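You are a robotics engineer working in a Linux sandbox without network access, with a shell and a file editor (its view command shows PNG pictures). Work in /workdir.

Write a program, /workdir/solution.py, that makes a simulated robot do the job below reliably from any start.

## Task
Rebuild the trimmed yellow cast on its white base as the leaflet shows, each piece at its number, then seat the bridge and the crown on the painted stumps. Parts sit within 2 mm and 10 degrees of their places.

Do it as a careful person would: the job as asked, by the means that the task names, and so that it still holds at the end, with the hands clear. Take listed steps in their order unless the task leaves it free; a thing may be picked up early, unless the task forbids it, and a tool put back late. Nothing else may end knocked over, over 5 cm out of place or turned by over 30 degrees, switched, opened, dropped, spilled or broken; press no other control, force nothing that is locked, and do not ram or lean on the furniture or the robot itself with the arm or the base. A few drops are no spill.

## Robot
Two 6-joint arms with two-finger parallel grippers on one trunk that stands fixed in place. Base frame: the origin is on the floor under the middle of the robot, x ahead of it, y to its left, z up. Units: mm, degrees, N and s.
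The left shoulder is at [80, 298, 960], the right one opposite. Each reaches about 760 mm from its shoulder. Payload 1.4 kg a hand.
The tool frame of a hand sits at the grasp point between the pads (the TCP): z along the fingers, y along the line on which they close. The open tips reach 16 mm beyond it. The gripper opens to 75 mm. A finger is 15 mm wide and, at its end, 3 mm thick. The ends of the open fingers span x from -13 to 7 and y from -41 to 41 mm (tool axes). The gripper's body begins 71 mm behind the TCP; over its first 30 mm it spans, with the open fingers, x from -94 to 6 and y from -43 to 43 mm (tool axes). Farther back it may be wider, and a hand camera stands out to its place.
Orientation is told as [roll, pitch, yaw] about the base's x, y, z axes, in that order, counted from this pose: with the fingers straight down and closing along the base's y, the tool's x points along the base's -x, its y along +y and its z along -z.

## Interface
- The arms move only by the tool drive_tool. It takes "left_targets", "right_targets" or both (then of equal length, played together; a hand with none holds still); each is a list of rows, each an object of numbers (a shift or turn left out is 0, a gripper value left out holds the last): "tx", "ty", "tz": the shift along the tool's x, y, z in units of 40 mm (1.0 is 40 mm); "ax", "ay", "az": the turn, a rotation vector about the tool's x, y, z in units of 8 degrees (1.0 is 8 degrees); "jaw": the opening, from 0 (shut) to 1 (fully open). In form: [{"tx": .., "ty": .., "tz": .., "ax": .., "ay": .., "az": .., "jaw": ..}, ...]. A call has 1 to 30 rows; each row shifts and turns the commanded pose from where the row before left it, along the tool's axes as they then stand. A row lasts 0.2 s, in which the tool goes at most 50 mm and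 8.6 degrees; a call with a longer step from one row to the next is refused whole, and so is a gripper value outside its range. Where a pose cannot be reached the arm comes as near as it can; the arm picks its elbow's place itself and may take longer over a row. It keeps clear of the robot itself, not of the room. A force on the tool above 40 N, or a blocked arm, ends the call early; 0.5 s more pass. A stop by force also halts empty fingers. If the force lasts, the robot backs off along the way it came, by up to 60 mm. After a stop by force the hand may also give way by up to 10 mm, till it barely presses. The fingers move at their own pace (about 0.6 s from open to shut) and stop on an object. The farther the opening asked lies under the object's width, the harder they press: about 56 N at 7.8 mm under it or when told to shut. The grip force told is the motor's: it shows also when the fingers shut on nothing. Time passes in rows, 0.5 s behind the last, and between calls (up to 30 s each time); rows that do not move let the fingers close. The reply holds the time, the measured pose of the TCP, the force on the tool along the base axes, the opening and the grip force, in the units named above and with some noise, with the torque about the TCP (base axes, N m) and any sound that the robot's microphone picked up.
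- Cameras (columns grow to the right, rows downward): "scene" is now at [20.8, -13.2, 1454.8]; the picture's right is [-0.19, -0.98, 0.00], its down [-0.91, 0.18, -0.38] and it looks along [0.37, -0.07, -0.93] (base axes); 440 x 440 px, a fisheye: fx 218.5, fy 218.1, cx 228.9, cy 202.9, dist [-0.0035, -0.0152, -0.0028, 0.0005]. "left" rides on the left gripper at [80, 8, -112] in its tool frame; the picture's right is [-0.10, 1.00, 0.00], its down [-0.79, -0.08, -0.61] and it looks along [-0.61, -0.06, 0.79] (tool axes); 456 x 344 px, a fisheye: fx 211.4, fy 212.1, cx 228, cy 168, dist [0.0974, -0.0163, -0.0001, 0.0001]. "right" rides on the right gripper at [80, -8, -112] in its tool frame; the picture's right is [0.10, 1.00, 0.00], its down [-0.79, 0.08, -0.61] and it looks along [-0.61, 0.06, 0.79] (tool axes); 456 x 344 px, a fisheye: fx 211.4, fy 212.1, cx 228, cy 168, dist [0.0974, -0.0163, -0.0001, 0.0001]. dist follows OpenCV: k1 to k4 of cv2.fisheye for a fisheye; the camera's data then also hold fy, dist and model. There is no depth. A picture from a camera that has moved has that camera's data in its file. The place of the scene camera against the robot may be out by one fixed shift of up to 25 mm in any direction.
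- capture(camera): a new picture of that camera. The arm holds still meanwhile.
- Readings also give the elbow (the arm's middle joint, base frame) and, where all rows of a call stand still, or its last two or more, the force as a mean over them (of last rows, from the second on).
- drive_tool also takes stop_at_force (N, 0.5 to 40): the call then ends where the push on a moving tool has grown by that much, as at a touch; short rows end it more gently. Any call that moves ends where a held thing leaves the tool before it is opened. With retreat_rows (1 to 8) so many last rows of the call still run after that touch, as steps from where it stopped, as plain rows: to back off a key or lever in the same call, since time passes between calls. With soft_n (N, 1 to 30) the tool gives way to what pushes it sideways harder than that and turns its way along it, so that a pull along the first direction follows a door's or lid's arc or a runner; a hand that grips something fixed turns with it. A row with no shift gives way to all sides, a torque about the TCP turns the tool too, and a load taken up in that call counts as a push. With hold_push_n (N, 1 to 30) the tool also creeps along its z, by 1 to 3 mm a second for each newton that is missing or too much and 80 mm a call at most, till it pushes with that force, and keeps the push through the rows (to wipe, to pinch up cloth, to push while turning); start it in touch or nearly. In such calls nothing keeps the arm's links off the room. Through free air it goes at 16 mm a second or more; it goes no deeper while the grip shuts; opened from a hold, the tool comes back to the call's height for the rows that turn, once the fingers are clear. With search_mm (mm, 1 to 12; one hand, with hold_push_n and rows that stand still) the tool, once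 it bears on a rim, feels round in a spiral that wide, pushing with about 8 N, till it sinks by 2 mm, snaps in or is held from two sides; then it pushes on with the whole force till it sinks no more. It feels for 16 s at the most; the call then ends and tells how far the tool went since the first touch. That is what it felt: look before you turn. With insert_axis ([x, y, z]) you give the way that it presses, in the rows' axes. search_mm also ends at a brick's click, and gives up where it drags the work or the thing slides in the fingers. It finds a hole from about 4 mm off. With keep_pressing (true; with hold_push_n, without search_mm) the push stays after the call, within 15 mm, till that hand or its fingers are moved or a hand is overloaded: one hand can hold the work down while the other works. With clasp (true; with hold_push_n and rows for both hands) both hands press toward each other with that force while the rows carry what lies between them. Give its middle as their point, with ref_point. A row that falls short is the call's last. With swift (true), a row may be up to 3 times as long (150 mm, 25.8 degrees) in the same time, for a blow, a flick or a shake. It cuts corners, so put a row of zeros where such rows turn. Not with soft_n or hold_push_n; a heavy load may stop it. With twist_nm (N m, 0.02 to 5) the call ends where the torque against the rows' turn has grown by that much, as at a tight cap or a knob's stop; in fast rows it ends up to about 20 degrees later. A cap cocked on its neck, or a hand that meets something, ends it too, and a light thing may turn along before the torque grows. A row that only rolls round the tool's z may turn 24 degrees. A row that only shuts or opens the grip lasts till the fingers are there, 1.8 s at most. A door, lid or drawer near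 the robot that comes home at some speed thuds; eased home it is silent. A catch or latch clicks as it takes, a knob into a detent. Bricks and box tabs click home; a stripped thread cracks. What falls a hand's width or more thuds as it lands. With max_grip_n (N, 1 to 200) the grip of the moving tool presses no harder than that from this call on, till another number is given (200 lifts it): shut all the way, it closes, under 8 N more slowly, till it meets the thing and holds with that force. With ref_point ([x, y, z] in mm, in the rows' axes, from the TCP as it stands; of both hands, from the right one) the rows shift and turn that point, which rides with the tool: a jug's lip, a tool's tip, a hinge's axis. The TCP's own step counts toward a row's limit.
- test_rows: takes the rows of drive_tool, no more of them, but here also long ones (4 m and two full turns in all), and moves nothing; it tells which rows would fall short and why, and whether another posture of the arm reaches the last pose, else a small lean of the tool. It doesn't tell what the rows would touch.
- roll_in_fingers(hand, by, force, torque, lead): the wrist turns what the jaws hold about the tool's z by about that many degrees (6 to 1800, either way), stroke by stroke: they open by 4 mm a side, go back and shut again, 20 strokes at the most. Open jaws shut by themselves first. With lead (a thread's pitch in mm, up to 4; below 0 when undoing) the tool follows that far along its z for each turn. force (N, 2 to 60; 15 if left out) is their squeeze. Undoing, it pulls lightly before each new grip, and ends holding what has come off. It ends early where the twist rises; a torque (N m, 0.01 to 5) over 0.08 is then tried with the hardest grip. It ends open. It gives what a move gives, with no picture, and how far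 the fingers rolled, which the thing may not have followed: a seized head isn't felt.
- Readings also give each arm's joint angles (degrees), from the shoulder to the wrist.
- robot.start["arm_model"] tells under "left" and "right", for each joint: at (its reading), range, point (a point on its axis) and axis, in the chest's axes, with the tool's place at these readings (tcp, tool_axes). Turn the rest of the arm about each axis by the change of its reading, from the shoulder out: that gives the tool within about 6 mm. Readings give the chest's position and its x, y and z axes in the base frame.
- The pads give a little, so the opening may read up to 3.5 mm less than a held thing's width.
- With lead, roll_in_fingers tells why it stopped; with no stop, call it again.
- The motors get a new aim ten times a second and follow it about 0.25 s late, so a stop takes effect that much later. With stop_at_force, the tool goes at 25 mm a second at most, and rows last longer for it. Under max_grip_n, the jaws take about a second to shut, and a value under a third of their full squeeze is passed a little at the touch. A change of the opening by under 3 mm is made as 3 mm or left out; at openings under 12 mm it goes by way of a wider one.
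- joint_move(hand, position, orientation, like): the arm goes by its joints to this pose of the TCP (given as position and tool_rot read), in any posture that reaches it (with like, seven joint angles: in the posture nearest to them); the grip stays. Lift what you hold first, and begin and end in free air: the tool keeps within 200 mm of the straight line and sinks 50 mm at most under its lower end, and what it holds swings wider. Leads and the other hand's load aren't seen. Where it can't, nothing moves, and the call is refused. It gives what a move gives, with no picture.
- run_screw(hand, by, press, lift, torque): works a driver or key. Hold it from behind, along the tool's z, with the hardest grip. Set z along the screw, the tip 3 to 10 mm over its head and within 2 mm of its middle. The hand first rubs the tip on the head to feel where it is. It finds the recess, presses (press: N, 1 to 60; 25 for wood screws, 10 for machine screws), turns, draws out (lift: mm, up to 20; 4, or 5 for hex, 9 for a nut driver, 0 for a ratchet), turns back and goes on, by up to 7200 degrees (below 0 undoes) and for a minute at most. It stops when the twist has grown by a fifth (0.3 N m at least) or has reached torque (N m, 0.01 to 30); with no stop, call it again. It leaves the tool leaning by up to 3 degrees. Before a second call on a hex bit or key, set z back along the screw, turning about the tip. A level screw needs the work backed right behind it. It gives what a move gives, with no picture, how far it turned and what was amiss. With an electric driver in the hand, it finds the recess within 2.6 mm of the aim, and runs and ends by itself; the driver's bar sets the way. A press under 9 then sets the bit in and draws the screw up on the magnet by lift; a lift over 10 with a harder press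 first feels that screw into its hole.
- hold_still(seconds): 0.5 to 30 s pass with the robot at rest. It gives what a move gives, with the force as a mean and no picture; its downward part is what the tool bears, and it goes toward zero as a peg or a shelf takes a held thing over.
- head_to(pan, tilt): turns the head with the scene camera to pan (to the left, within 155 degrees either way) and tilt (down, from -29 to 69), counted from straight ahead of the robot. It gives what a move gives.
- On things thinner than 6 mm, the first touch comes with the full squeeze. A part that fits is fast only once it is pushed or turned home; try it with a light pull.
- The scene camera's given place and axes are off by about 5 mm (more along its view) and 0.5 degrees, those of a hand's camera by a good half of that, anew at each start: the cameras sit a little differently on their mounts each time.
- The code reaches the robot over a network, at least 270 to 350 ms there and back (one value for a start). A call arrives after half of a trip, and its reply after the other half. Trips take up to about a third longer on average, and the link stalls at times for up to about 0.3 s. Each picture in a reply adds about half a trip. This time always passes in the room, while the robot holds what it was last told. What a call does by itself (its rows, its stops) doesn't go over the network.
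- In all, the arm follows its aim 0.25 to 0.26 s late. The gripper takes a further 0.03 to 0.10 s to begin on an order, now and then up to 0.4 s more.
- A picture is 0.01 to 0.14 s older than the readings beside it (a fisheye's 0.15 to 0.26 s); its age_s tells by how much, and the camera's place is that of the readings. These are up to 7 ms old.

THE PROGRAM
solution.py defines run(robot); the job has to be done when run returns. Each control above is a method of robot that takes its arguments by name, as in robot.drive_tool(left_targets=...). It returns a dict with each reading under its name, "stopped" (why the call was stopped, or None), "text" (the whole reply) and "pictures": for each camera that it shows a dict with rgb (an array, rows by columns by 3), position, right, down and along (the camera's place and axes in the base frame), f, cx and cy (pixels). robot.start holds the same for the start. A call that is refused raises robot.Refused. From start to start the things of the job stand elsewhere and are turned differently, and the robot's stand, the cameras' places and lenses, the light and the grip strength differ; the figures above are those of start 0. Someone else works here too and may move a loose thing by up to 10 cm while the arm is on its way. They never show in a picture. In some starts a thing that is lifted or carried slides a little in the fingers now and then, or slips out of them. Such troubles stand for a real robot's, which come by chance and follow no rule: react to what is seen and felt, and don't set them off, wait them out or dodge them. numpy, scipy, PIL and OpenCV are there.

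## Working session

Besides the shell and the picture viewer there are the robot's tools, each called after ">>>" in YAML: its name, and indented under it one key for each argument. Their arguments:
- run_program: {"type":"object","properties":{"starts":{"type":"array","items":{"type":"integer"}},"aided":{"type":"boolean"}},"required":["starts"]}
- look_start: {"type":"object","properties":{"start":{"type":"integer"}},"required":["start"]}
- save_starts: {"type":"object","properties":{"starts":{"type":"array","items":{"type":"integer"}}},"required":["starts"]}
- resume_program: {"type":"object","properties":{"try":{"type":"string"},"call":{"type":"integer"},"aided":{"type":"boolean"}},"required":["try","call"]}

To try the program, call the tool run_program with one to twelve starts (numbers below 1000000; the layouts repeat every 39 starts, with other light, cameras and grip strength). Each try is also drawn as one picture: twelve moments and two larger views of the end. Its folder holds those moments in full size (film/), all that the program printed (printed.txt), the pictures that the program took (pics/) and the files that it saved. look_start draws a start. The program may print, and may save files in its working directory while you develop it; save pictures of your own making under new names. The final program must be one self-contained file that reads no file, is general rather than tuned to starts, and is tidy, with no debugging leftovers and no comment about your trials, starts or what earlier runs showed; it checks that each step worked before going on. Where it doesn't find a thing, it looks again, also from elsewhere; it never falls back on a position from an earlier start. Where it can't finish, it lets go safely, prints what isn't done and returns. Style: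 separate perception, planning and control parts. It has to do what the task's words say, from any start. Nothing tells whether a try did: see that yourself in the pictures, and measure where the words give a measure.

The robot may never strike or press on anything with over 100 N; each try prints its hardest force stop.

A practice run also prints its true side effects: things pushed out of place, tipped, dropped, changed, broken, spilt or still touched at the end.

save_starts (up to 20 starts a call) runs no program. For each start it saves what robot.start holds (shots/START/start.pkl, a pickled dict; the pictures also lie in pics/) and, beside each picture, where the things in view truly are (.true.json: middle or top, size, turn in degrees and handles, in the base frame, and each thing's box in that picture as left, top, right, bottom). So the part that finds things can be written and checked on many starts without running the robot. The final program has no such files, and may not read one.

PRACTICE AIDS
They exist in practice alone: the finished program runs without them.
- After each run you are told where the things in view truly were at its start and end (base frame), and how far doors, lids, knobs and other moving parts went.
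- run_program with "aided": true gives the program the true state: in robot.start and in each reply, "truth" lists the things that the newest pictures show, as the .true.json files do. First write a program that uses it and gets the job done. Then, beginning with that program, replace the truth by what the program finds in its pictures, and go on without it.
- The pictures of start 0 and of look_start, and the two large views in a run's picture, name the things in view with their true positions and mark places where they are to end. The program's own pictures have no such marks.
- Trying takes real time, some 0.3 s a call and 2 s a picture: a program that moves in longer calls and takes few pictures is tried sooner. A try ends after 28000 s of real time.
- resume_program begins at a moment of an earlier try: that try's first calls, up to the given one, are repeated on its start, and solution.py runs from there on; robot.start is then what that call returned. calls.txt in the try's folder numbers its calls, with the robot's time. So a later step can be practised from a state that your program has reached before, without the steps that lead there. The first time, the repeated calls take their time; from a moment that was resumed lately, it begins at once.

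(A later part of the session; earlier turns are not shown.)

```bash
cd /workdir && ls && wc -l src/*.py dev/*.py && ls runs
```

```text
dev
pics
runs
shots
solution.py
src
start0
   144 src/00_geometry.py
    78 src/10_kinematics.py
   153 src/20_models.py
   252 src/30_tracking.py
    85 src/35_finding.py
    88 src/40_calibration.py
    72 src/50_room.py
    66 src/55_routes.py
   118 src/60_arm.py
   104 src/70_job.py
    22 dev/arm_fit.py
    39 dev/arm_fit2.py
    21 dev/arm_fit3.py
    34 dev/arm_fit4.py
    76 dev/base_fit.py
    15 dev/crop.py
    46 dev/env.py
    20 dev/exp_a.py
    29 dev/exp_b.py
    72 dev/exp_c.py
    58 dev/exp_cal.py
    17 dev/exp_d.py
    38 dev/exp_e.py
    26 dev/exp_fr.py
    47 dev/exp_rep.py
    22 dev/fr_an.py
    25 dev/harness.py
    63 dev/lib0.py
    10 dev/mk.py
    14 dev/mont.py
    70 dev/pm.py
    48 dev/reach.py
     7 dev/t.py
    14 dev/t2.py
    10 dev/tab.py
    26 dev/vis0.py
    56 dev/xlib.py
  2085 total
002_start1
003_start5
004_start5
005_start5
006_start5
007_start10
007_start18
007_start2
008_start10
008_start2
009_start1
009_start16
010_start3
010_start7
011_start5
011_start9
012_start5
013_start5
014_start5
015_start5
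016_start5
```

```bash
cd /workdir && cat src/00_geometry.py src/10_kinematics.py src/20_models.py
```

```text
import functools
import itertools
from dataclasses import dataclass, field

import cv2
import numpy as np
from scipy import ndimage
from scipy.optimize import least_squares
from scipy.spatial import ConvexHull
from scipy.spatial.transform import Rotation


# ======================================================================================
# Geometry. A pose is a 4 x 4 matrix; lengths are in mm.
# ======================================================================================

def make_pose(axes=None, origin=(0, 0, 0)):
    pose = np.eye(4)
    if axes is not None:
        pose[:3, :3] = axes
    pose[:3, 3] = origin
    return pose


def shift(x, y, z):
    return make_pose(None, (x, y, z))


def turn(axis, degrees):
    return make_pose(Rotation.from_euler(axis, degrees, degrees=True).as_matrix())


def inverse(pose):
    return make_pose(pose[:3, :3].T, -pose[:3, :3].T @ pose[:3, 3])


def apply(pose, points):
    return np.asarray(points, float) @ pose[:3, :3].T + pose[:3, 3]


def from_twist(twist):
    """The pose with that shift (mm) and rotation vector (radians)."""
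    return make_pose(cv2.Rodrigues(np.array(twist[3:], float))[0], twist[:3])


def to_twist(pose):
    return np.r_[pose[:3, 3], Rotation.from_matrix(pose[:3, :3]).as_rotvec()]


def between(a, b, fraction):
    return a @ from_twist(to_twist(inverse(a) @ b) * fraction)


def separation(a, b):
    """The distance (mm) and the angle (degrees) between two poses."""
    twist = to_twist(inverse(a) @ b)
    return np.linalg.norm(twist[:3]), np.degrees(np.linalg.norm(twist[3:]))


def unit(vectors):
    vectors = np.asarray(vectors, float)
    return vectors / (np.linalg.norm(vectors, axis=-1, keepdims=True) + 1e-12)


def heading(pose):
    return np.degrees(np.arctan2(pose[1, 0], pose[0, 0]))


def lean(pose):
    """The angle between a pose's z axis and the vertical, in degrees."""
    return np.degrees(np.arccos(np.clip(pose[2, 2], -1, 1)))


class Shape:
    """A rigid thing: a union of convex parts, with points sampled along its edges.

    parts are (points, material); marks are (outline, normal, material), for the patches
    that lie in a face, with their outline running anticlockwise about the normal.
    """

    def __init__(self, parts, marks=(), spacing=0.9):
        self.parts = [np.asarray(points, float) for points, _ in parts]
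        self.materials = [material for _, material in parts]
        self.marks = [(np.asarray(o, float), np.asarray(n, float), m) for o, n, m in marks]
        self.corners = np.vstack(self.parts + [outline for outline, _, _ in self.marks])
        self.planes, self.spheres, edges, first = [], [], [], 0
        for points, material in zip(self.parts, self.materials):
            hull = ConvexHull(points)
            self.planes.append(np.unique(hull.equations.round(5), axis=0))
            middle = (points.min(0) + points.max(0)) / 2
            self.spheres.append((middle, np.linalg.norm(points - middle, axis=1).max()))
            for face, (triangle, others) in enumerate(zip(hull.simplices, hull.neighbors)):
                for k, other in enumerate(others):
                    n1, n2 = hull.equations[face, :3], hull.equations[other, :3]
                    if other > face and n1 @ n2 < 0.9995:
                        i, j = np.delete(triangle, k) + first
                        edges.append((i, j, n1, n2, material, len(self.planes) - 1))
            first += len(points)
        for outline, normal, material in self.marks:
            for k in range(len(outline)):
                edges.append((first + k, first + (k + 1) % len(outline), normal, normal, material, -1))
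            first += len(outline)
        self._sample(edges, spacing)

    def _sample(self, edges, spacing):
        rows = []
        for i, j, *rest in edges:
            length = np.linalg.norm(self.corners[j] - self.corners[i])
            count = max(1, round(length / spacing))
            rows += [(i, j, (k + 0.5) / count, length / count, *rest) for k in range(count)]
        i, j, fraction, length, n1, n2, material, part = map(np.array, zip(*rows))
        points = self.corners[i] + fraction[:, None] * (self.corners[j] - self.corners[i])

        def buried(offsets):
            inside = [((points + 0.03 * offsets) @ planes[:, :3].T + planes[:, 3]).max(1) < 0 for planes in self.planes]
            return np.any([mask & (part != index) for index, mask in enumerate(inside)], 0) & (part >= 0)

        keep = ~buried(unit(n1 + n2))
        n1, n2 = (np.where(buried(a - b)[:, None], unit(b + 0.2 * a), a) for a, b in ((n1, n2), (n2, n1)))
        rounded = np.array([len(corners) > 16 for corners in self.parts])[part]
        self.sharp = (((n1 * n2).sum(1) < 0.85) & ~rounded & (material != "black"))[keep]
        self.ends, self.fraction = np.c_[i, j][keep], fraction[keep]
        self.points, self.length = points[keep], length[keep]
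        self.tangent = unit(self.corners[j] - self.corners[i])[keep]
        self.to_corner = (np.minimum(fraction, 1 - fraction)
                          * np.linalg.norm(self.corners[j] - self.corners[i], axis=1))[keep]
        self.n1, self.n2, self.material, self.part = n1[keep], n2[keep], material[keep], part[keep]

    def cast(self, origin, directions):
        """For unit rays in the shape's frame: the distance to the first part met, and that part."""
        nearest = np.full(len(directions), np.inf)
        which = np.full(len(directions), -1)
        for index, (planes, (middle, radius)) in enumerate(zip(self.planes, self.spheres)):
            offset = middle - origin
            near = np.flatnonzero(offset @ offset - (directions @ offset) ** 2 < radius ** 2)
            if not len(near):
                continue
            slope = directions[near] @ planes[:, :3].T
            crossing = -(planes[:, :3] @ origin + planes[:, 3]) / np.where(slope == 0, 1e-12, slope)
            enter = np.where(slope < 0, crossing, -np.inf).max(1)
            leave = np.where(slope >= 0, crossing, np.inf).min(1)
            hit = (enter < leave) & (enter > 0) & (enter < nearest[near])
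            nearest[near[hit]], which[near[hit]] = enter[hit], index
        return nearest, which


# ======================================================================================
# The arms: six joints, in degrees, from the shoulder out.
# ======================================================================================

FINGERS_DOWN = make_pose(np.diag([-1.0, 1.0, -1.0]))


def rotations(axis, radians):
    """A stack of rotation matrices about the x (0), y (1) or z (2) axis."""
    i, j = (axis + 1) % 3, (axis + 2) % 3
    stack = np.zeros(np.shape(radians) + (3, 3))
    stack[..., axis, axis] = 1
    stack[..., i, i] = stack[..., j, j] = np.cos(radians)
    stack[..., j, i] = np.sin(radians)
    stack[..., i, j] = -stack[..., j, i]
    return stack


class Kinematics:
    UPPER_ARM, FOREARM, ELBOW_OFFSET, WRIST, SHOULDER_OFFSET = 264.0, 245.0, 60.0, 74.0, 20.0
    WRIST_TO_TOOL = np.array([44.0, 0.0, 166.3])
    LOW = np.array([-140.0, -80.0, 22.0, -85.0, 6.0, -115.0])
    HIGH = np.array([165.0, 112.0, 170.0, 85.0, 174.0, 115.0])

    def __init__(self, hand):
        self.side = 1.0 if hand == "right" else -1.0
        self.root = np.array([60.0, -300.0 * self.side, 960.0])

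    def chain(self, joints):
        """The shoulder, the elbow, the forearm's end, the wrist and the tool's pose."""
        q = np.radians(np.moveaxis(np.asarray(joints, float), -1, 0))
        swing = rotations(2, self.side * q[0])
        fore = q[1] + q[2] - np.pi / 2
        hand = swing @ rotations(1, fore + q[3] - np.pi / 2)
        shoulder = self.root + swing @ [self.SHOULDER_OFFSET, 0, 0]
        elbow = shoulder + swing @ rotations(1, q[1]) @ [0, 0, self.UPPER_ARM]
        end = elbow + swing @ rotations(1, fore) @ [self.FOREARM, 0, self.ELBOW_OFFSET]
        wrist = end + hand @ [0, 0, -self.WRIST]
        pose = np.zeros(wrist.shape[:-1] + (4, 4))
        pose[..., :3, :3] = (hand @ rotations(0, -self.side * (q[4] - np.pi / 2))
                             @ rotations(2, -self.side * q[5]) @ FINGERS_DOWN[:3, :3])
        pose[..., :3, 3] = wrist + pose[..., :3, :3] @ self.WRIST_TO_TOOL
        pose[..., 3, 3] = 1
        return shoulder, elbow, end, wrist, pose

    def forward(self, joints):
        return self.chain(joints)[-1]

    def solve(self, poses):
        """The joints for tool poses; out of reach, the elbow's angle is under its limit."""
        axes = poses[..., :3, :3]
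        wrist = poses[..., :3, 3] - axes @ self.WRIST_TO_TOOL - self.root
        swing = np.arctan2(wrist[..., 1], wrist[..., 0])
        local = rotations(2, -swing) @ axes @ FINGERS_DOWN[:3, :3]
        pitch = np.arctan2(local[..., 0, 2], local[..., 2, 2])
        roll = -np.arcsin(np.clip(local[..., 1, 2], -1, 1))
        spin = np.arctan2(local[..., 1, 0], local[..., 1, 1])
        out = np.hypot(wrist[..., 0], wrist[..., 1]) - self.SHOULDER_OFFSET + self.WRIST * np.sin(pitch)
        up = wrist[..., 2] + self.WRIST * np.cos(pitch)
        upper, fore = self.UPPER_ARM, np.hypot(self.FOREARM, self.ELBOW_OFFSET)
        bend = np.arccos(np.clip((out ** 2 + up ** 2 - upper ** 2 - fore ** 2) / (2 * upper * fore), -1, 1))
        lift = np.arctan2(out, up) - np.arctan2(fore * np.sin(bend), upper + fore * np.cos(bend))
        elbow = bend + np.arctan2(self.ELBOW_OFFSET, self.FOREARM)
        return np.degrees(np.stack([self.side * swing, lift, elbow, pitch - lift - elbow + np.pi,
                                    np.pi / 2 - self.side * roll, -self.side * spin], -1))

    def margin(self, joints):
        """How many degrees the tightest joint has left."""
        return np.minimum(joints - self.LOW, self.HIGH - joints).min(-1)

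    def jacobian(self, joints, tool_point=(0, 0, 0)):
        """The shift (mm) of a point of the tool and its turn (degrees) for a degree of each joint."""
        poses = self.forward(joints + np.vstack([np.zeros(6), 0.01 * np.eye(6)]))
        points = poses[:, :3, :3] @ np.asarray(tool_point, float) + poses[:, :3, 3]
        turns = Rotation.from_matrix(poses[1:, :3, :3] @ poses[0, :3, :3].T).as_rotvec(degrees=True)
        return np.c_[points[1:] - points[0], turns].T / 0.01


# ======================================================================================
# The things of the job, as shapes.
# ======================================================================================

BENCH = 740.0
BASE_HEIGHT = 54.0

# In the base's frame the top face is at z = 0 and the front teeth are toward -y.
BASE_OUTLINE = [(12.01, -40.81), (30.22, -30.70), (41.23, -8.66), (41.24, 23.52), (30.16, 35.65)]
# Sockets 1 to 7: x, y, the angle of the outward direction, and the outer and inner widths.
SOCKETS = [(-25.49, 12.54, 185.4, 5.35, 3.68), (-23.89, 2.18, 193.5, 5.35, 3.68), (-21.04, -6.49, 203.1, 5.35, 3.68),
           (-11.57, -19.51, 234.6, 9.34, 5.75), (14.63, -16.95, 316.2, 9.34, 5.75), (23.99, 2.22, 346.5, 5.35, 3.68),
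           (25.60, 12.55, 354.6, 5.35, 3.68)]
SOCKET_LENGTH = 8.03
BASE_DIGITS = [(-37.2, 11.3), (-35.3, -0.5), (-31.6, -10.9), (-18.2, -28.9), (23.0, -24.9), (35.2, -0.4), (37.2, 12.3)]


def prism(outline, bottom, top):
    return [(x, y, z) for z in (bottom, top) for x, y in outline]


def box(low, high):
    return np.array(list(itertools.product(*zip(low, high))), float)


def ring(radius, count=16):
    angles = np.arange(count) * 2 * np.pi / count
    return radius * np.c_[np.cos(angles), np.sin(angles)]


def socket_pose(index):
    """A socket's mouth in the base's frame: its -y points out of the arch."""
    x, y, outward, _, _ = SOCKETS[index]
    return shift(x, y, 0) @ turn("z", outward + 90)


def base_shape():
    outline = BASE_OUTLINE + [(-x, y) for x, y in BASE_OUTLINE[::-1]]
    half, holes = SOCKET_LENGTH / 2, []
    for index, (_, _, _, outer, inner) in enumerate(SOCKETS):
        mouth = [(-outer / 2, -half, 0), (outer / 2, -half, 0), (inner / 2, half, 0), (-inner / 2, half, 0)]
        holes.append((apply(socket_pose(index), mouth), (0, 0, 1), "dark"))
    return Shape([(prism(outline, -13, 0), "white"), (prism(ring(49), -16, -12), "hidden")], holes, spacing=1.3)


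BASE = base_shape()

# The cast is an arch that is sawn into seven pieces. Places on it are lengths from the front's middle.
# A piece's frame is at the root of its peg, with x along the arch and -y pointing out of it.
PIECE_NAMES = ("red die", "gap piece", "blue die", "short front piece", "long front piece", "green die", "molar piece")
CUTS = (-53.0, -43.2, -32.6, -24.6, 0.0, 32.6, 43.2, 53.0)
PEG_PLACES = (-48.3, -37.82, -28.64, -12.31, 16.31, 37.82, 48.3)
SAW_GAP, PEG_LENGTH = 0.6, 9.6
# Half of a cross-section, as (y, z).
DIE_SECTION = ((7, 0), (7, 10.4), (4.0, 13.6))
GAP_SECTION = ((7, 0), (7, 9.85), (4.05, 11.7), (1.4, 12.5))
GUM_SECTION = ((7, 0), (7, 9.6), (4.4, 12.3), (1.7, 13.9))
# Place, width, depth, height, and the share of the width and of the depth that is left near the top.
TEETH = ((2.5, 4.1, 5.1, 20.6, 1.0, 0.54), (8.2, 4.8, 5.1, 20.7, 1.0, 0.54), (14.65, 5.8, 7.2, 20.6, 0.82, 0.59),
         (21.4, 5.6, 8.1, 19.8, 1.0, 0.94), (28.6, 6.4, 8.3, 19.7, 0.91, 0.94), (48.3, 9.0, 9.6, 21.0, 0.95, 0.95))
# Length, outer width and inner width, at the root and at the tip.
SMALL_PEG, LARGE_PEG = ((6.94, 3.9, 2.7), (5.9, 2.75, 1.9)), ((6.94, 7.9, 4.8), (5.9, 6.5, 4.0))
# The colour, and the width and depth at the foot and at the top.
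STUMPS = {0: ("red", (5.7, 8.1), (4.6, 5.5)), 2: ("blue", (3.9, 6.1), (3.0, 4.1)), 5: ("green", (5.7, 8.1), (4.6, 5.5))}


def arch_pose(place):
    x = 26.04 * np.sin(np.linspace(-1.5, 1.5, 601))
    y = 23.83 - 46.87 * (1 - np.abs(x / 26.04) ** 2.25) ** (1 / 2.25)
    length = np.r_[0, np.cumsum(np.hypot(np.diff(x), np.diff(y)))]
    angle = np.degrees(np.arctan2(np.gradient(y), np.gradient(x)))
    x, y, angle = (np.interp(place + length[-1] / 2, length, column) for column in (x, y, angle))
    return shift(x, y, 0) @ turn("z", angle)


def oval(width, depth, height, squareness=2.6):
    circle = ring(1, 16)[1::2]
    outline = np.sign(circle) * np.abs(circle) ** (2 / squareness) * [0.52 * width, 0.52 * depth]
    return np.c_[outline, np.full(len(outline), height)]


def tooth(width, depth, height, upper_width, upper_depth):
    upper = width * upper_width, depth * upper_depth
    return np.vstack([oval(0.81 * width, 0.81 * depth, 12.6), oval(width, depth, 14.9),
                      oval(*upper, height - 1.6), oval(0.62 * upper[0], 0.55 * upper[1], height)])


def piece_shape(index):
    own = inverse(arch_pose(PEG_PLACES[index]))
    start, end = CUTS[index] + SAW_GAP / 2, CUTS[index + 1] - SAW_GAP / 2
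    teeth = [(side * place, size) for place, *size in TEETH for side in (-1, 1)
             if start < side * place < end and index not in STUMPS]
    half = DIE_SECTION if index in STUMPS else GUM_SECTION if teeth else GAP_SECTION
    section = [(0, side * y, z) for y, z in half for side in (-1, 1)]
    slices = [apply(own @ arch_pose(place), section) for place in np.linspace(start, end, max(1, len(teeth)) + 1)]
    parts = [(np.vstack(pair), "yellow") for pair in zip(slices, slices[1:])]
    parts += [(apply(own @ arch_pose(place), tooth(*size)), "yellow") for place, size in teeth]
    peg = zip(LARGE_PEG if len(teeth) > 1 else SMALL_PEG, (0.3, -PEG_LENGTH))
    parts.append(([(side * width / 2, y * length / 2, z) for (length, outer, inner), z in peg
                   for y, width in ((-1, outer), (1, inner)) for side in (-1, 1)], "yellow"))
    if index in STUMPS:
        colour, foot, top = STUMPS[index]
        parts.append((np.vstack([oval(*foot, 13.4, 6), oval(*top, 18.0, 6)]), colour))
    return Shape(parts)


@dataclass(eq=False)
class Part:
    """A thing to be placed, and its seat in the base's frame."""
    name: str
    shape: Shape
    seat: np.ndarray


PIECES = [Part(name, piece_shape(index), arch_pose(PEG_PLACES[index])) for index, name in enumerate(PIECE_NAMES)]

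# The leaflet's frame is on the bench under the middle of its lower edge, with y toward its back.
LEAFLET_WIDTH, LEAFLET_LENGTH, LEAFLET_LEAN, LEAFLET_DEPTH = 420.0, 297.0, 30.0, 193.0
LEAFLET_FACE = shift(0, 0, 7.5) @ turn("x", -LEAFLET_LEAN)
LEAFLET = Shape([(apply(LEAFLET_FACE, box((-LEAFLET_WIDTH / 2, 0, 0), (LEAFLET_WIDTH / 2, 1, LEAFLET_LENGTH))), "white")], spacing=6)

# The hand, in its tool frame.
CAMERA_AXES = np.array([[-0.0978, 0.9952, 0.0], [-0.7864, -0.0773, -0.6127], [-0.6098, -0.0599, 0.7903]]).T
FULL_OPENING = 75.0


def camera_mount(hand):
    mirror = np.diag([1.0, 1.0 if hand == "left" else -1.0, 1.0])
    axes = mirror @ CAMERA_AXES @ np.diag([mirror[1, 1], 1, 1])
    return make_pose(Rotation.from_matrix(axes).as_matrix(), mirror @ [80, 8, -112])


# Cuts through a finger: z, the x of its back edge, and from the closing plane the y of the inner
# and outer face at its front edge and of the inner face at its back edge.
FINGER_FRONT = 6.0
FINGER_CUTS = ((15.4, -6.7, 0.0, 2.55, 0.0), (-11.7, -32.0, 1.2, 7.44, 1.2), (-38.0, -64.0, 3.0, 18.4, 5.0), (-60.0, -90.0, 4.0, 24.0, 6.0))


@functools.lru_cache(maxsize=None)
def fingers_shape(tenths):
    """Both fingers in the tool's frame, at an opening in tenths of a mm."""
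    parts = []
    for side in (-1, 1):
        cuts = [[(x, side * (tenths / 20 + y), z) for x, y in ((FINGER_FRONT, inner), (FINGER_FRONT, outer), (back, rear), (back, rear + 0.5 * outer))]
                for z, back, inner, outer, rear in FINGER_CUTS]
        parts += [(cuts[0] + cuts[1], "black"), (cuts[1] + cuts[2], "black"), (cuts[2] + cuts[3], "hidden")]
    return Shape(parts, spacing=1.5)


def fingers(opening):
    return fingers_shape(max(0, round(10 * opening)))
```

```bash
cd /workdir && cat src/30_tracking.py src/35_finding.py
```

```text
# ======================================================================================
# Perception: pictures, and the fit of a known shape to their edges.
# ======================================================================================

# Middle and spread of log(red / green) and log(blue / green), for each kind of surface.
CHROMA = {
    "yellow": ((0.11, -0.74), (0.15, 0.30)),
    "white": ((0.01, -0.02), (0.09, 0.11)),
    "bench": ((-0.20, -0.10), (0.10, 0.11)),
    "wood": ((0.21, -0.25), (0.09, 0.11)),
    "red": ((1.00, -0.20), (0.55, 0.30)),
    "green": ((-0.80, -0.50), (0.42, 0.28)),
    "blue": ((-0.50, 0.55), (0.35, 0.35)),
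}


def likeness(rgb, material):
    """How far colours look like that surface, from 0 to 1."""
    middle, spread = CHROMA[material]
    rgb = np.maximum(rgb, 0) + 4
    off = ((np.log(rgb[..., 0] / rgb[..., 1]) - middle[0]) / spread[0]) ** 2 \
        + ((np.log(rgb[..., 2] / rgb[..., 1]) - middle[1]) / spread[1]) ** 2
    darkest = 20 if np.hypot(*middle) < 0.5 else 8
    return np.clip((rgb.max(-1) - darkest) / 16, 0, 1) / (1 + (off / 1.2) ** 2)


class Picture:
    """A fisheye picture and the pose of its camera."""

    def __init__(self, data, white=(1, 1, 1)):
        self.rgb = np.asarray(data["rgb"], np.float32) / np.float32(white)
        self.focal = np.array([data["f"], data["fy"]])
        self.centre = np.array([data["cx"], data["cy"]])
        self.distortion = list(data["dist"])[::-1] + [1.0]
        axes = np.array([data["right"], data["down"], data["along"]]).T
        self.camera = make_pose(Rotation.from_matrix(axes).as_matrix(), data["position"])
        self.joints = None
        self.opening = None
        self._maps = {}

    def pixels(self, points):
        """Where points of the camera's frame show."""
        across = np.hypot(points[..., 0], points[..., 1]) + 1e-9
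        angle = np.minimum(np.arctan2(across, points[..., 2]), 1.7)
        scale = angle * np.polyval(self.distortion, angle ** 2) / across
        return points[..., :2] * scale[..., None] * self.focal + self.centre

    def rays(self, pixels):
        """The unit rays through pixels, in the camera's frame."""
        plane = (np.asarray(pixels, float) - self.centre) / self.focal
        radius = angle = np.hypot(plane[..., 0], plane[..., 1]) + 1e-9
        for _ in range(6):
            angle = radius / np.polyval(self.distortion, angle ** 2)
        return np.concatenate([plane * (np.sin(angle) / radius)[..., None], np.cos(angle)[..., None]], -1)

    def project(self, points):
        return self.pixels(apply(inverse(self.camera), points))

    def on_level(self, pixels, height):
        """Where the rays through pixels meet a level plane."""
        rays = self.rays(pixels) @ self.camera[:3, :3].T
        return self.camera[:3, 3] + rays * (height - self.camera[2, 3]) / np.minimum(rays[..., 2:], -1e-6)

    def covers(self, pixels, border=3):
        size = np.array(self.rgb.shape[1::-1])
        return (((pixels >= border) & (pixels <= size - 1 - border)).all(-1)
                & (np.linalg.norm(pixels - self.centre, axis=-1) < 228 - border))

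    def sample(self, pixels, image=None, interpolation=cv2.INTER_LINEAR):
        image = self.rgb if image is None else image
        grid = np.asarray(pixels, np.float32).reshape(-1, pixels.shape[-2], 2)
        values = cv2.remap(image, grid, None, interpolation)
        return values.reshape(pixels.shape[:-1] + image.shape[2:])

    def map_of(self, material):
        if material not in self._maps:
            self._maps[material] = likeness(cv2.GaussianBlur(self.rgb, (0, 0), 0.6), material).astype(np.float32)
        return self._maps[material]


def nudged(pose, change):
    """The pose shifted, and turned about its own origin, along the axes of its parent frame."""
    return make_pose(from_twist(change)[:3, :3] @ pose[:3, :3], pose[:3, 3] + change[:3])


def change_between(a, b):
    return np.r_[b[:3, 3] - a[:3, 3], Rotation.from_matrix(b[:3, :3] @ a[:3, :3].T).as_rotvec()]


def information(shifts, turns):
    """The information matrix of independent spreads in mm and in degrees."""
    return np.diag(np.r_[np.broadcast_to(shifts, 3), np.radians(np.broadcast_to(turns, 3))] ** -2.0)


@dataclass
class View:
    """A picture, with its camera and the bodies that may hide things, in the frame of a fit."""
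    picture: Picture
    camera: np.ndarray
    others: list = field(default_factory=list)
    steadiness: np.ndarray = field(default_factory=lambda: information(1e-3, 1e-3))

    def meets(self, bodies, pixels):
        """The distance to the first of the bodies along each pixel's ray, its material and part."""
        rays = self.picture.rays(pixels) @ self.camera[:3, :3].T
        nearest = np.full(len(rays), np.inf)
        material, part = np.full(len(rays), "", "U8"), np.full(len(rays), -1)
        for index, (shape, pose) in enumerate(bodies):
            distance, which = shape.cast(apply(inverse(pose), self.camera[:3, 3]), rays @ pose[:3, :3])
            nearer = distance < nearest
            nearest[nearer] = distance[nearer]
            material[nearer] = np.array(shape.materials)[which[nearer]]
            part[nearer] = which[nearer] if index == 0 else -1
        return nearest, material, part


class Edges:
    """The edges that a view shows within some pixels of those of a shape at a guessed pose."""

    STEP, PEAKS, NOISE, CLUTTER = 0.5, 3, 0.3, 0.06

    def __init__(self, view, shape, pose, reach):
        self.view, self.shape = view, shape
        self._choose(pose)
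        self.offsets = np.zeros((len(self.index), self.PEAKS))
        self.scores = np.zeros((len(self.index), self.PEAKS))
        if len(self.index):
            self._measure(reach)

    def _pixels(self, pose, points):
        return self.view.picture.pixels(apply(inverse(self.view.camera) @ pose, points))

    def _choose(self, pose):
        """Keeps the outline, the sharp creases and the marks, as far as nothing hides them."""
        shape, picture = self.shape, self.view.picture
        sight = apply(inverse(pose), self.view.camera[:3, 3]) - shape.points
        facing = np.stack([(normal * unit(sight)).sum(1) for normal in (shape.n1, shape.n2)])
        outline = (facing[0] > 0) != (facing[1] > 0)
        mark = (shape.part < 0) & (facing[0] > 0.15)
        crease = (facing.min(0) > 0.15) & shape.sharp
        index = np.flatnonzero((outline | mark | crease) & (shape.material != "hidden"))
        points, tangent = shape.points[index], shape.tangent[index]
        distance = np.linalg.norm(sight[index], axis=1)
        pixels = self._pixels(pose, points)
        along = (self._pixels(pose, points + 0.1 * tangent) - pixels) / 0.1
        outward = np.where(mark[index, None], np.cross(tangent, shape.n1[index]), (shape.n1 + shape.n2)[index])
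        normal = unit(along)[:, ::-1] * [1, -1]
        normal *= np.sign(((self._pixels(pose, points + 0.1 * outward) - pixels) * normal).sum(1))[:, None]
        bodies = [(shape, pose)] + self.view.others
        probes = np.vstack([pixels - 0.5 * normal, pixels + 1.2 * normal])
        depth, material, part = (np.split(a, 2) for a in self.view.meets(bodies, probes))
        own = np.where(mark[index], part[0], shape.part[index])
        hidden = [(depth[k] < distance - 1.5) & ((part[k] != own) | (part[k] < 0)) for k in (0, 1)]
        scale = np.linalg.norm(along, axis=1)
        keep = ~hidden[0] & ~hidden[1] & picture.covers(pixels)
        keep &= outline[index] | (shape.to_corner[index] * scale > 0.8)
        self.index, self.pixels, self.normal = index[keep], pixels[keep], normal[keep]
        self.material, self.behind = shape.material[self.index], material[1][keep]
        self.faint = self.material == self.behind
        self.weight = np.minimum(shape.length[self.index] * scale[keep] / 2, 1) * np.where(self.faint, 0.5, 1)

    def _measure(self, reach):
        """Finds the steps in colour across each edge, and rates them by the colours on their sides."""
        steps = np.arange(-reach - 2, reach + 2.01, self.STEP)
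        lines = self.pixels[:, None] + steps[:, None] * self.normal[:, None]
        side = 0.7 * self.normal[:, None, ::-1] * [1, -1]
        profile = sum(self.view.picture.sample(lines + k * side, interpolation=cv2.INTER_CUBIC) for k in (-1, 0, 1)) / 3
        slope = np.sqrt(((profile[:, 2:] - profile[:, :-2]) ** 2).mean(2))
        before, height, after = slope[:, 1:-3], slope[:, 2:-2], slope[:, 3:-1]
        inside, outside = profile[:, :-6], profile[:, 6:]
        contrast = height / (2.0 + 0.03 * profile[:, 3:-3].mean(2))
        score = (height > before) * (height >= after) * contrast ** 2 / (1 + contrast ** 2)
        for material in np.unique(self.material):
            rows = self.material == material
            if material in CHROMA:
                alike = likeness(outside[rows], material)
                score[rows] *= 0.08 + 0.92 * likeness(inside[rows], material)
                if material != "white":
                    score[rows] *= 1 - 0.8 * np.where(self.faint[rows, None], 1 - alike, alike)
                else:
                    brighter = inside[rows].mean(2) / (inside[rows].mean(2) + outside[rows].mean(2) + 1)
                    score[rows] *= np.clip(3 * brighter - 0.5, 0.1, 1)
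            else:
                score[rows] *= outside[rows].sum(2) > inside[rows].sum(2)
        offsets = steps[3:-3] + self.STEP * np.clip(0.5 * (before - after) / (before - 2 * height + after - 1e-6), -1, 1)
        best = np.argsort(-score * np.exp(-0.5 * (offsets / reach) ** 2), axis=1)[:, :self.PEAKS]
        self.offsets, self.scores = np.take_along_axis(offsets, best, 1), np.take_along_axis(score, best, 1)

    def misses(self, pose, tolerance):
        """For each edge point: how far it is from the picture's edge, and how surely that is its own."""
        moved = ((self._pixels(pose, self.shape.points[self.index]) - self.pixels) * self.normal).sum(1)
        gaps = self.offsets - moved[:, None]
        belief = self.scores * np.exp(-0.5 * (gaps / tolerance) ** 2)
        total = belief.sum(1)
        return (belief * gaps).sum(1) / (total + 1e-12), total / (total + self.CLUTTER), total

    def slopes(self, pose):
        """How each edge point moves across its edge as it shifts along the axes of the fit."""
        points = apply(pose, self.shape.points[self.index])
        probes = points + np.vstack([np.zeros(3), 0.01 * np.eye(3)])[:, None]
        pixels = self._pixels(np.eye(4), probes)
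        return ((pixels[1:] - pixels[0]) * self.normal).sum(2).T / 0.01, points - pose[:3, 3]

    def equations(self, pose, tolerance):
        gaps, sureness, _ = self.misses(pose, tolerance)
        slopes, arms = self.slopes(pose)
        jacobian = np.c_[slopes, np.cross(arms, slopes)]
        weighted = jacobian.T * self.weight * sureness / max(self.NOISE, 0.6 * tolerance) ** 2
        return weighted @ jacobian, weighted @ gaps

    def support(self, pose):
        """The length of the clear edges that were found, and of those that should show."""
        clear = self.weight * ~self.faint
        return clear @ np.minimum(self.misses(pose, 0.6)[2] / 0.4, 1), clear.sum()


@dataclass
class Fit:
    pose: np.ndarray
    information: np.ndarray
    support: float
    evidence: float
    poses: list


def fit_shape(shape, guess, prior, views, reaches=(5, 3, 2, 2), expected=None):
    """The pose at which the shape's edges lie on those of the views.

    prior is the information that the expected pose (by default the guess) carries. Each view
    may see the shape a little off the common pose, as far as its steadiness allows.
    """
    pose, expected = guess, guess if expected is None else expected
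    slack = np.zeros((len(views), 6))
    for reach in reaches:
        edges = [Edges(view, shape, nudged(pose, own), reach) for view, own in zip(views, slack)]
        for tolerance in np.maximum(reach * np.array([0.55, 0.4, 0.3, 0.22]), 0.45):
            total, pull, terms = prior.copy(), prior @ change_between(pose, expected), []
            for view, found, own in zip(views, edges, slack):
                hessian, gradient = found.equations(nudged(pose, own), tolerance)
                give = np.linalg.inv(hessian + view.steadiness)
                rest = give @ (gradient - view.steadiness @ own)
                total += hessian - hessian @ give @ hessian
                pull += gradient - hessian @ rest
                terms.append((rest, give @ hessian))
            step = np.linalg.solve(total, pull)
            pose = nudged(pose, step)
            slack += [rest - coupling @ step for rest, coupling in terms]
    poses = [nudged(pose, own) for own in slack]
    found, due = np.sum([e.support(own) for e, own in zip(edges, poses)], axis=0)
    return Fit(pose, total, found / (due + 1), found, poses)


# ======================================================================================
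# Perception: finding things without a close guess.
# ======================================================================================

def level_grid(middle, half, step, height):
    """Points on a level plane around a middle, indexed by x and y."""
    x, y = (np.arange(m - h, m + h + step / 2, step) for m, h in zip(middle[:2], np.broadcast_to(half, 2)))
    return np.dstack([*np.meshgrid(x, y, indexing="ij"), np.full((len(x), len(y)), float(height))])


def find_white_disc(picture, middle, half):
    """The likeliest middle of the base: a white disc that has bench or wood around it."""
    step = 2.5
    grid = level_grid(middle, np.add(half, 70), step, BENCH + BASE_HEIGHT - 8)
    pixels = picture.project(grid)
    white, yellow, bench, wood = (picture.sample(pixels, picture.map_of(m)) for m in ("white", "yellow", "bench", "wood"))
    white *= np.clip((picture.sample(pixels).mean(2) - 40) / 25, 0, 1)
    radius = step * np.hypot(*np.mgrid[-28:29, -28:29])
    disc, rim = (mask.astype(np.float32) / mask.sum() for mask in (radius < 46, (radius > 53) & (radius < 68)))
    inside = white + 0.5 * yellow - bench - wood
    score = cv2.filter2D(inside, -1, disc) + cv2.filter2D(bench + wood - 0.5 * white, -1, rim)
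    score = score[28:-28, 28:-28]
    best = np.unravel_index(score.argmax(), score.shape)
    return grid[28:-28, 28:-28][best] if score[best] > 0.45 else None


def track_base(view, guess, riders=(), reaches=(5, 3, 2, 2), spread=(10, 5)):
    """Fits the base in one view; riders are the shapes that sit on it, with their poses on it."""
    view = View(view.picture, view.camera, view.others + [(shape, guess @ pose) for shape, pose in riders])
    return fit_shape(BASE, guess, information(*spread), [view], reaches)


def find_base(view, middle, half, riders=()):
    """Seeks the white disc, then in it the block's outline and its dark sockets and numbers."""
    centre = find_white_disc(view.picture, middle, half)
    if centre is None:
        return None
    step, top = 1.25, BENCH + BASE_HEIGHT
    grid = level_grid(centre, 90, step, top)
    grey = np.log(view.picture.sample(view.picture.project(grid)).min(2) + 5)
    white = view.picture.sample(view.picture.project(grid), view.picture.map_of("white"))
    square = np.ones((9, 9), np.uint8)
    spots = np.minimum(cv2.morphologyEx(grey, cv2.MORPH_BLACKHAT, square), 0.6) * cv2.morphologyEx(white, cv2.MORPH_CLOSE, square)
    steps = np.minimum(np.hypot(*np.gradient(grey)), 0.12) * cv2.dilate(white, square[:3, :3]) / 0.2
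    spots, steps = (cv2.GaussianBlur(m, (0, 0), 1.3) - cv2.GaussianBlur(m, (0, 0), 5) for m in (spots, steps))
    dark = np.array([socket[:2] for socket in SOCKETS] + BASE_DIGITS)
    outline = BASE.points[(BASE.part == 0) & (BASE.points[:, 2] > -0.01), :2][::4]
    margin, rated = 42, []
    size = len(grid) - 2 * margin
    for angle, scale in itertools.product(range(0, 360, 5), (0.88, 0.94, 1.0, 1.06, 1.12)):
        score = 0
        for image, points in ((spots, dark), (steps, outline)):
            cells = np.round(points @ turn("z", angle)[:2, :2].T * scale / step).astype(int) + margin
            score = score + sum(image[i:i + size, j:j + size] for i, j in cells) / len(cells)
        i, j = np.unravel_index(score.argmax(), score.shape)
        eye = view.camera[:3, 3]
        rated.append((score[i, j], shift(*(eye + (grid[i + margin, j + margin] - eye) / scale)) @ turn("z", angle)))
    rated.sort(key=lambda item: -item[0])
    fits = [track_base(view, guess, riders, (7, 5, 3, 2, 2)) for _, guess in rated[:8]]
    best = max(fits, key=lambda fit: fit.support)
    return best if best.support > 0.75 and best.evidence > 40 else None


def find_leaflet(pictures, middle, half, angles):
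    """The pose at which the leaflet's outline is brightest inside against its outside."""
    across, up = np.linspace(-0.45, 0.45, 6) * LEAFLET_WIDTH, np.linspace(0.1, 0.9, 4) * LEAFLET_LENGTH
    rim = np.array([(x, 0, z) for x in across for z in (0, LEAFLET_LENGTH)]
                   + [(side * LEAFLET_WIDTH / 2, 0, z) for z in up for side in (-1, 1)])
    outward = np.array([(0, 0, side) for _ in across for side in (-1, 1)] + [(side, 0, 0) for _ in up for side in (-1, 1)])
    papers = [np.log(cv2.morphologyEx(p.rgb.min(2), cv2.MORPH_CLOSE, np.ones((3, 3))) + 30) for p in pictures]
    for step, band in ((12, 14), (4, 6), (1.5, 3)):
        places, best = level_grid(middle, half, step, BENCH).reshape(-1, 3), (-np.inf,)
        for angle in np.arange(angles[0], angles[1] + 0.1, step / 3):
            probes = [places[:, None] + apply(turn("z", angle) @ LEAFLET_FACE, rim + k * band * outward) for k in (-1, 1)]
            score = 0
            for picture, paper in zip(pictures, papers):
                inner, outer = (picture.project(points) for points in probes)
                contrast = np.clip(picture.sample(inner, paper) - picture.sample(outer, paper), -0.1, 0.3)
                score = score + (contrast * picture.covers(inner) * picture.covers(outer)).mean(1)
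            best = max(best, (score.max(), angle, tuple(places[score.argmax()])))
        score, angle, middle = best
        half, angles = 1.5 * step, (angle - step / 2, angle + step / 2)
    return shift(*middle) @ turn("z", angle) if score > 0.07 else None
```

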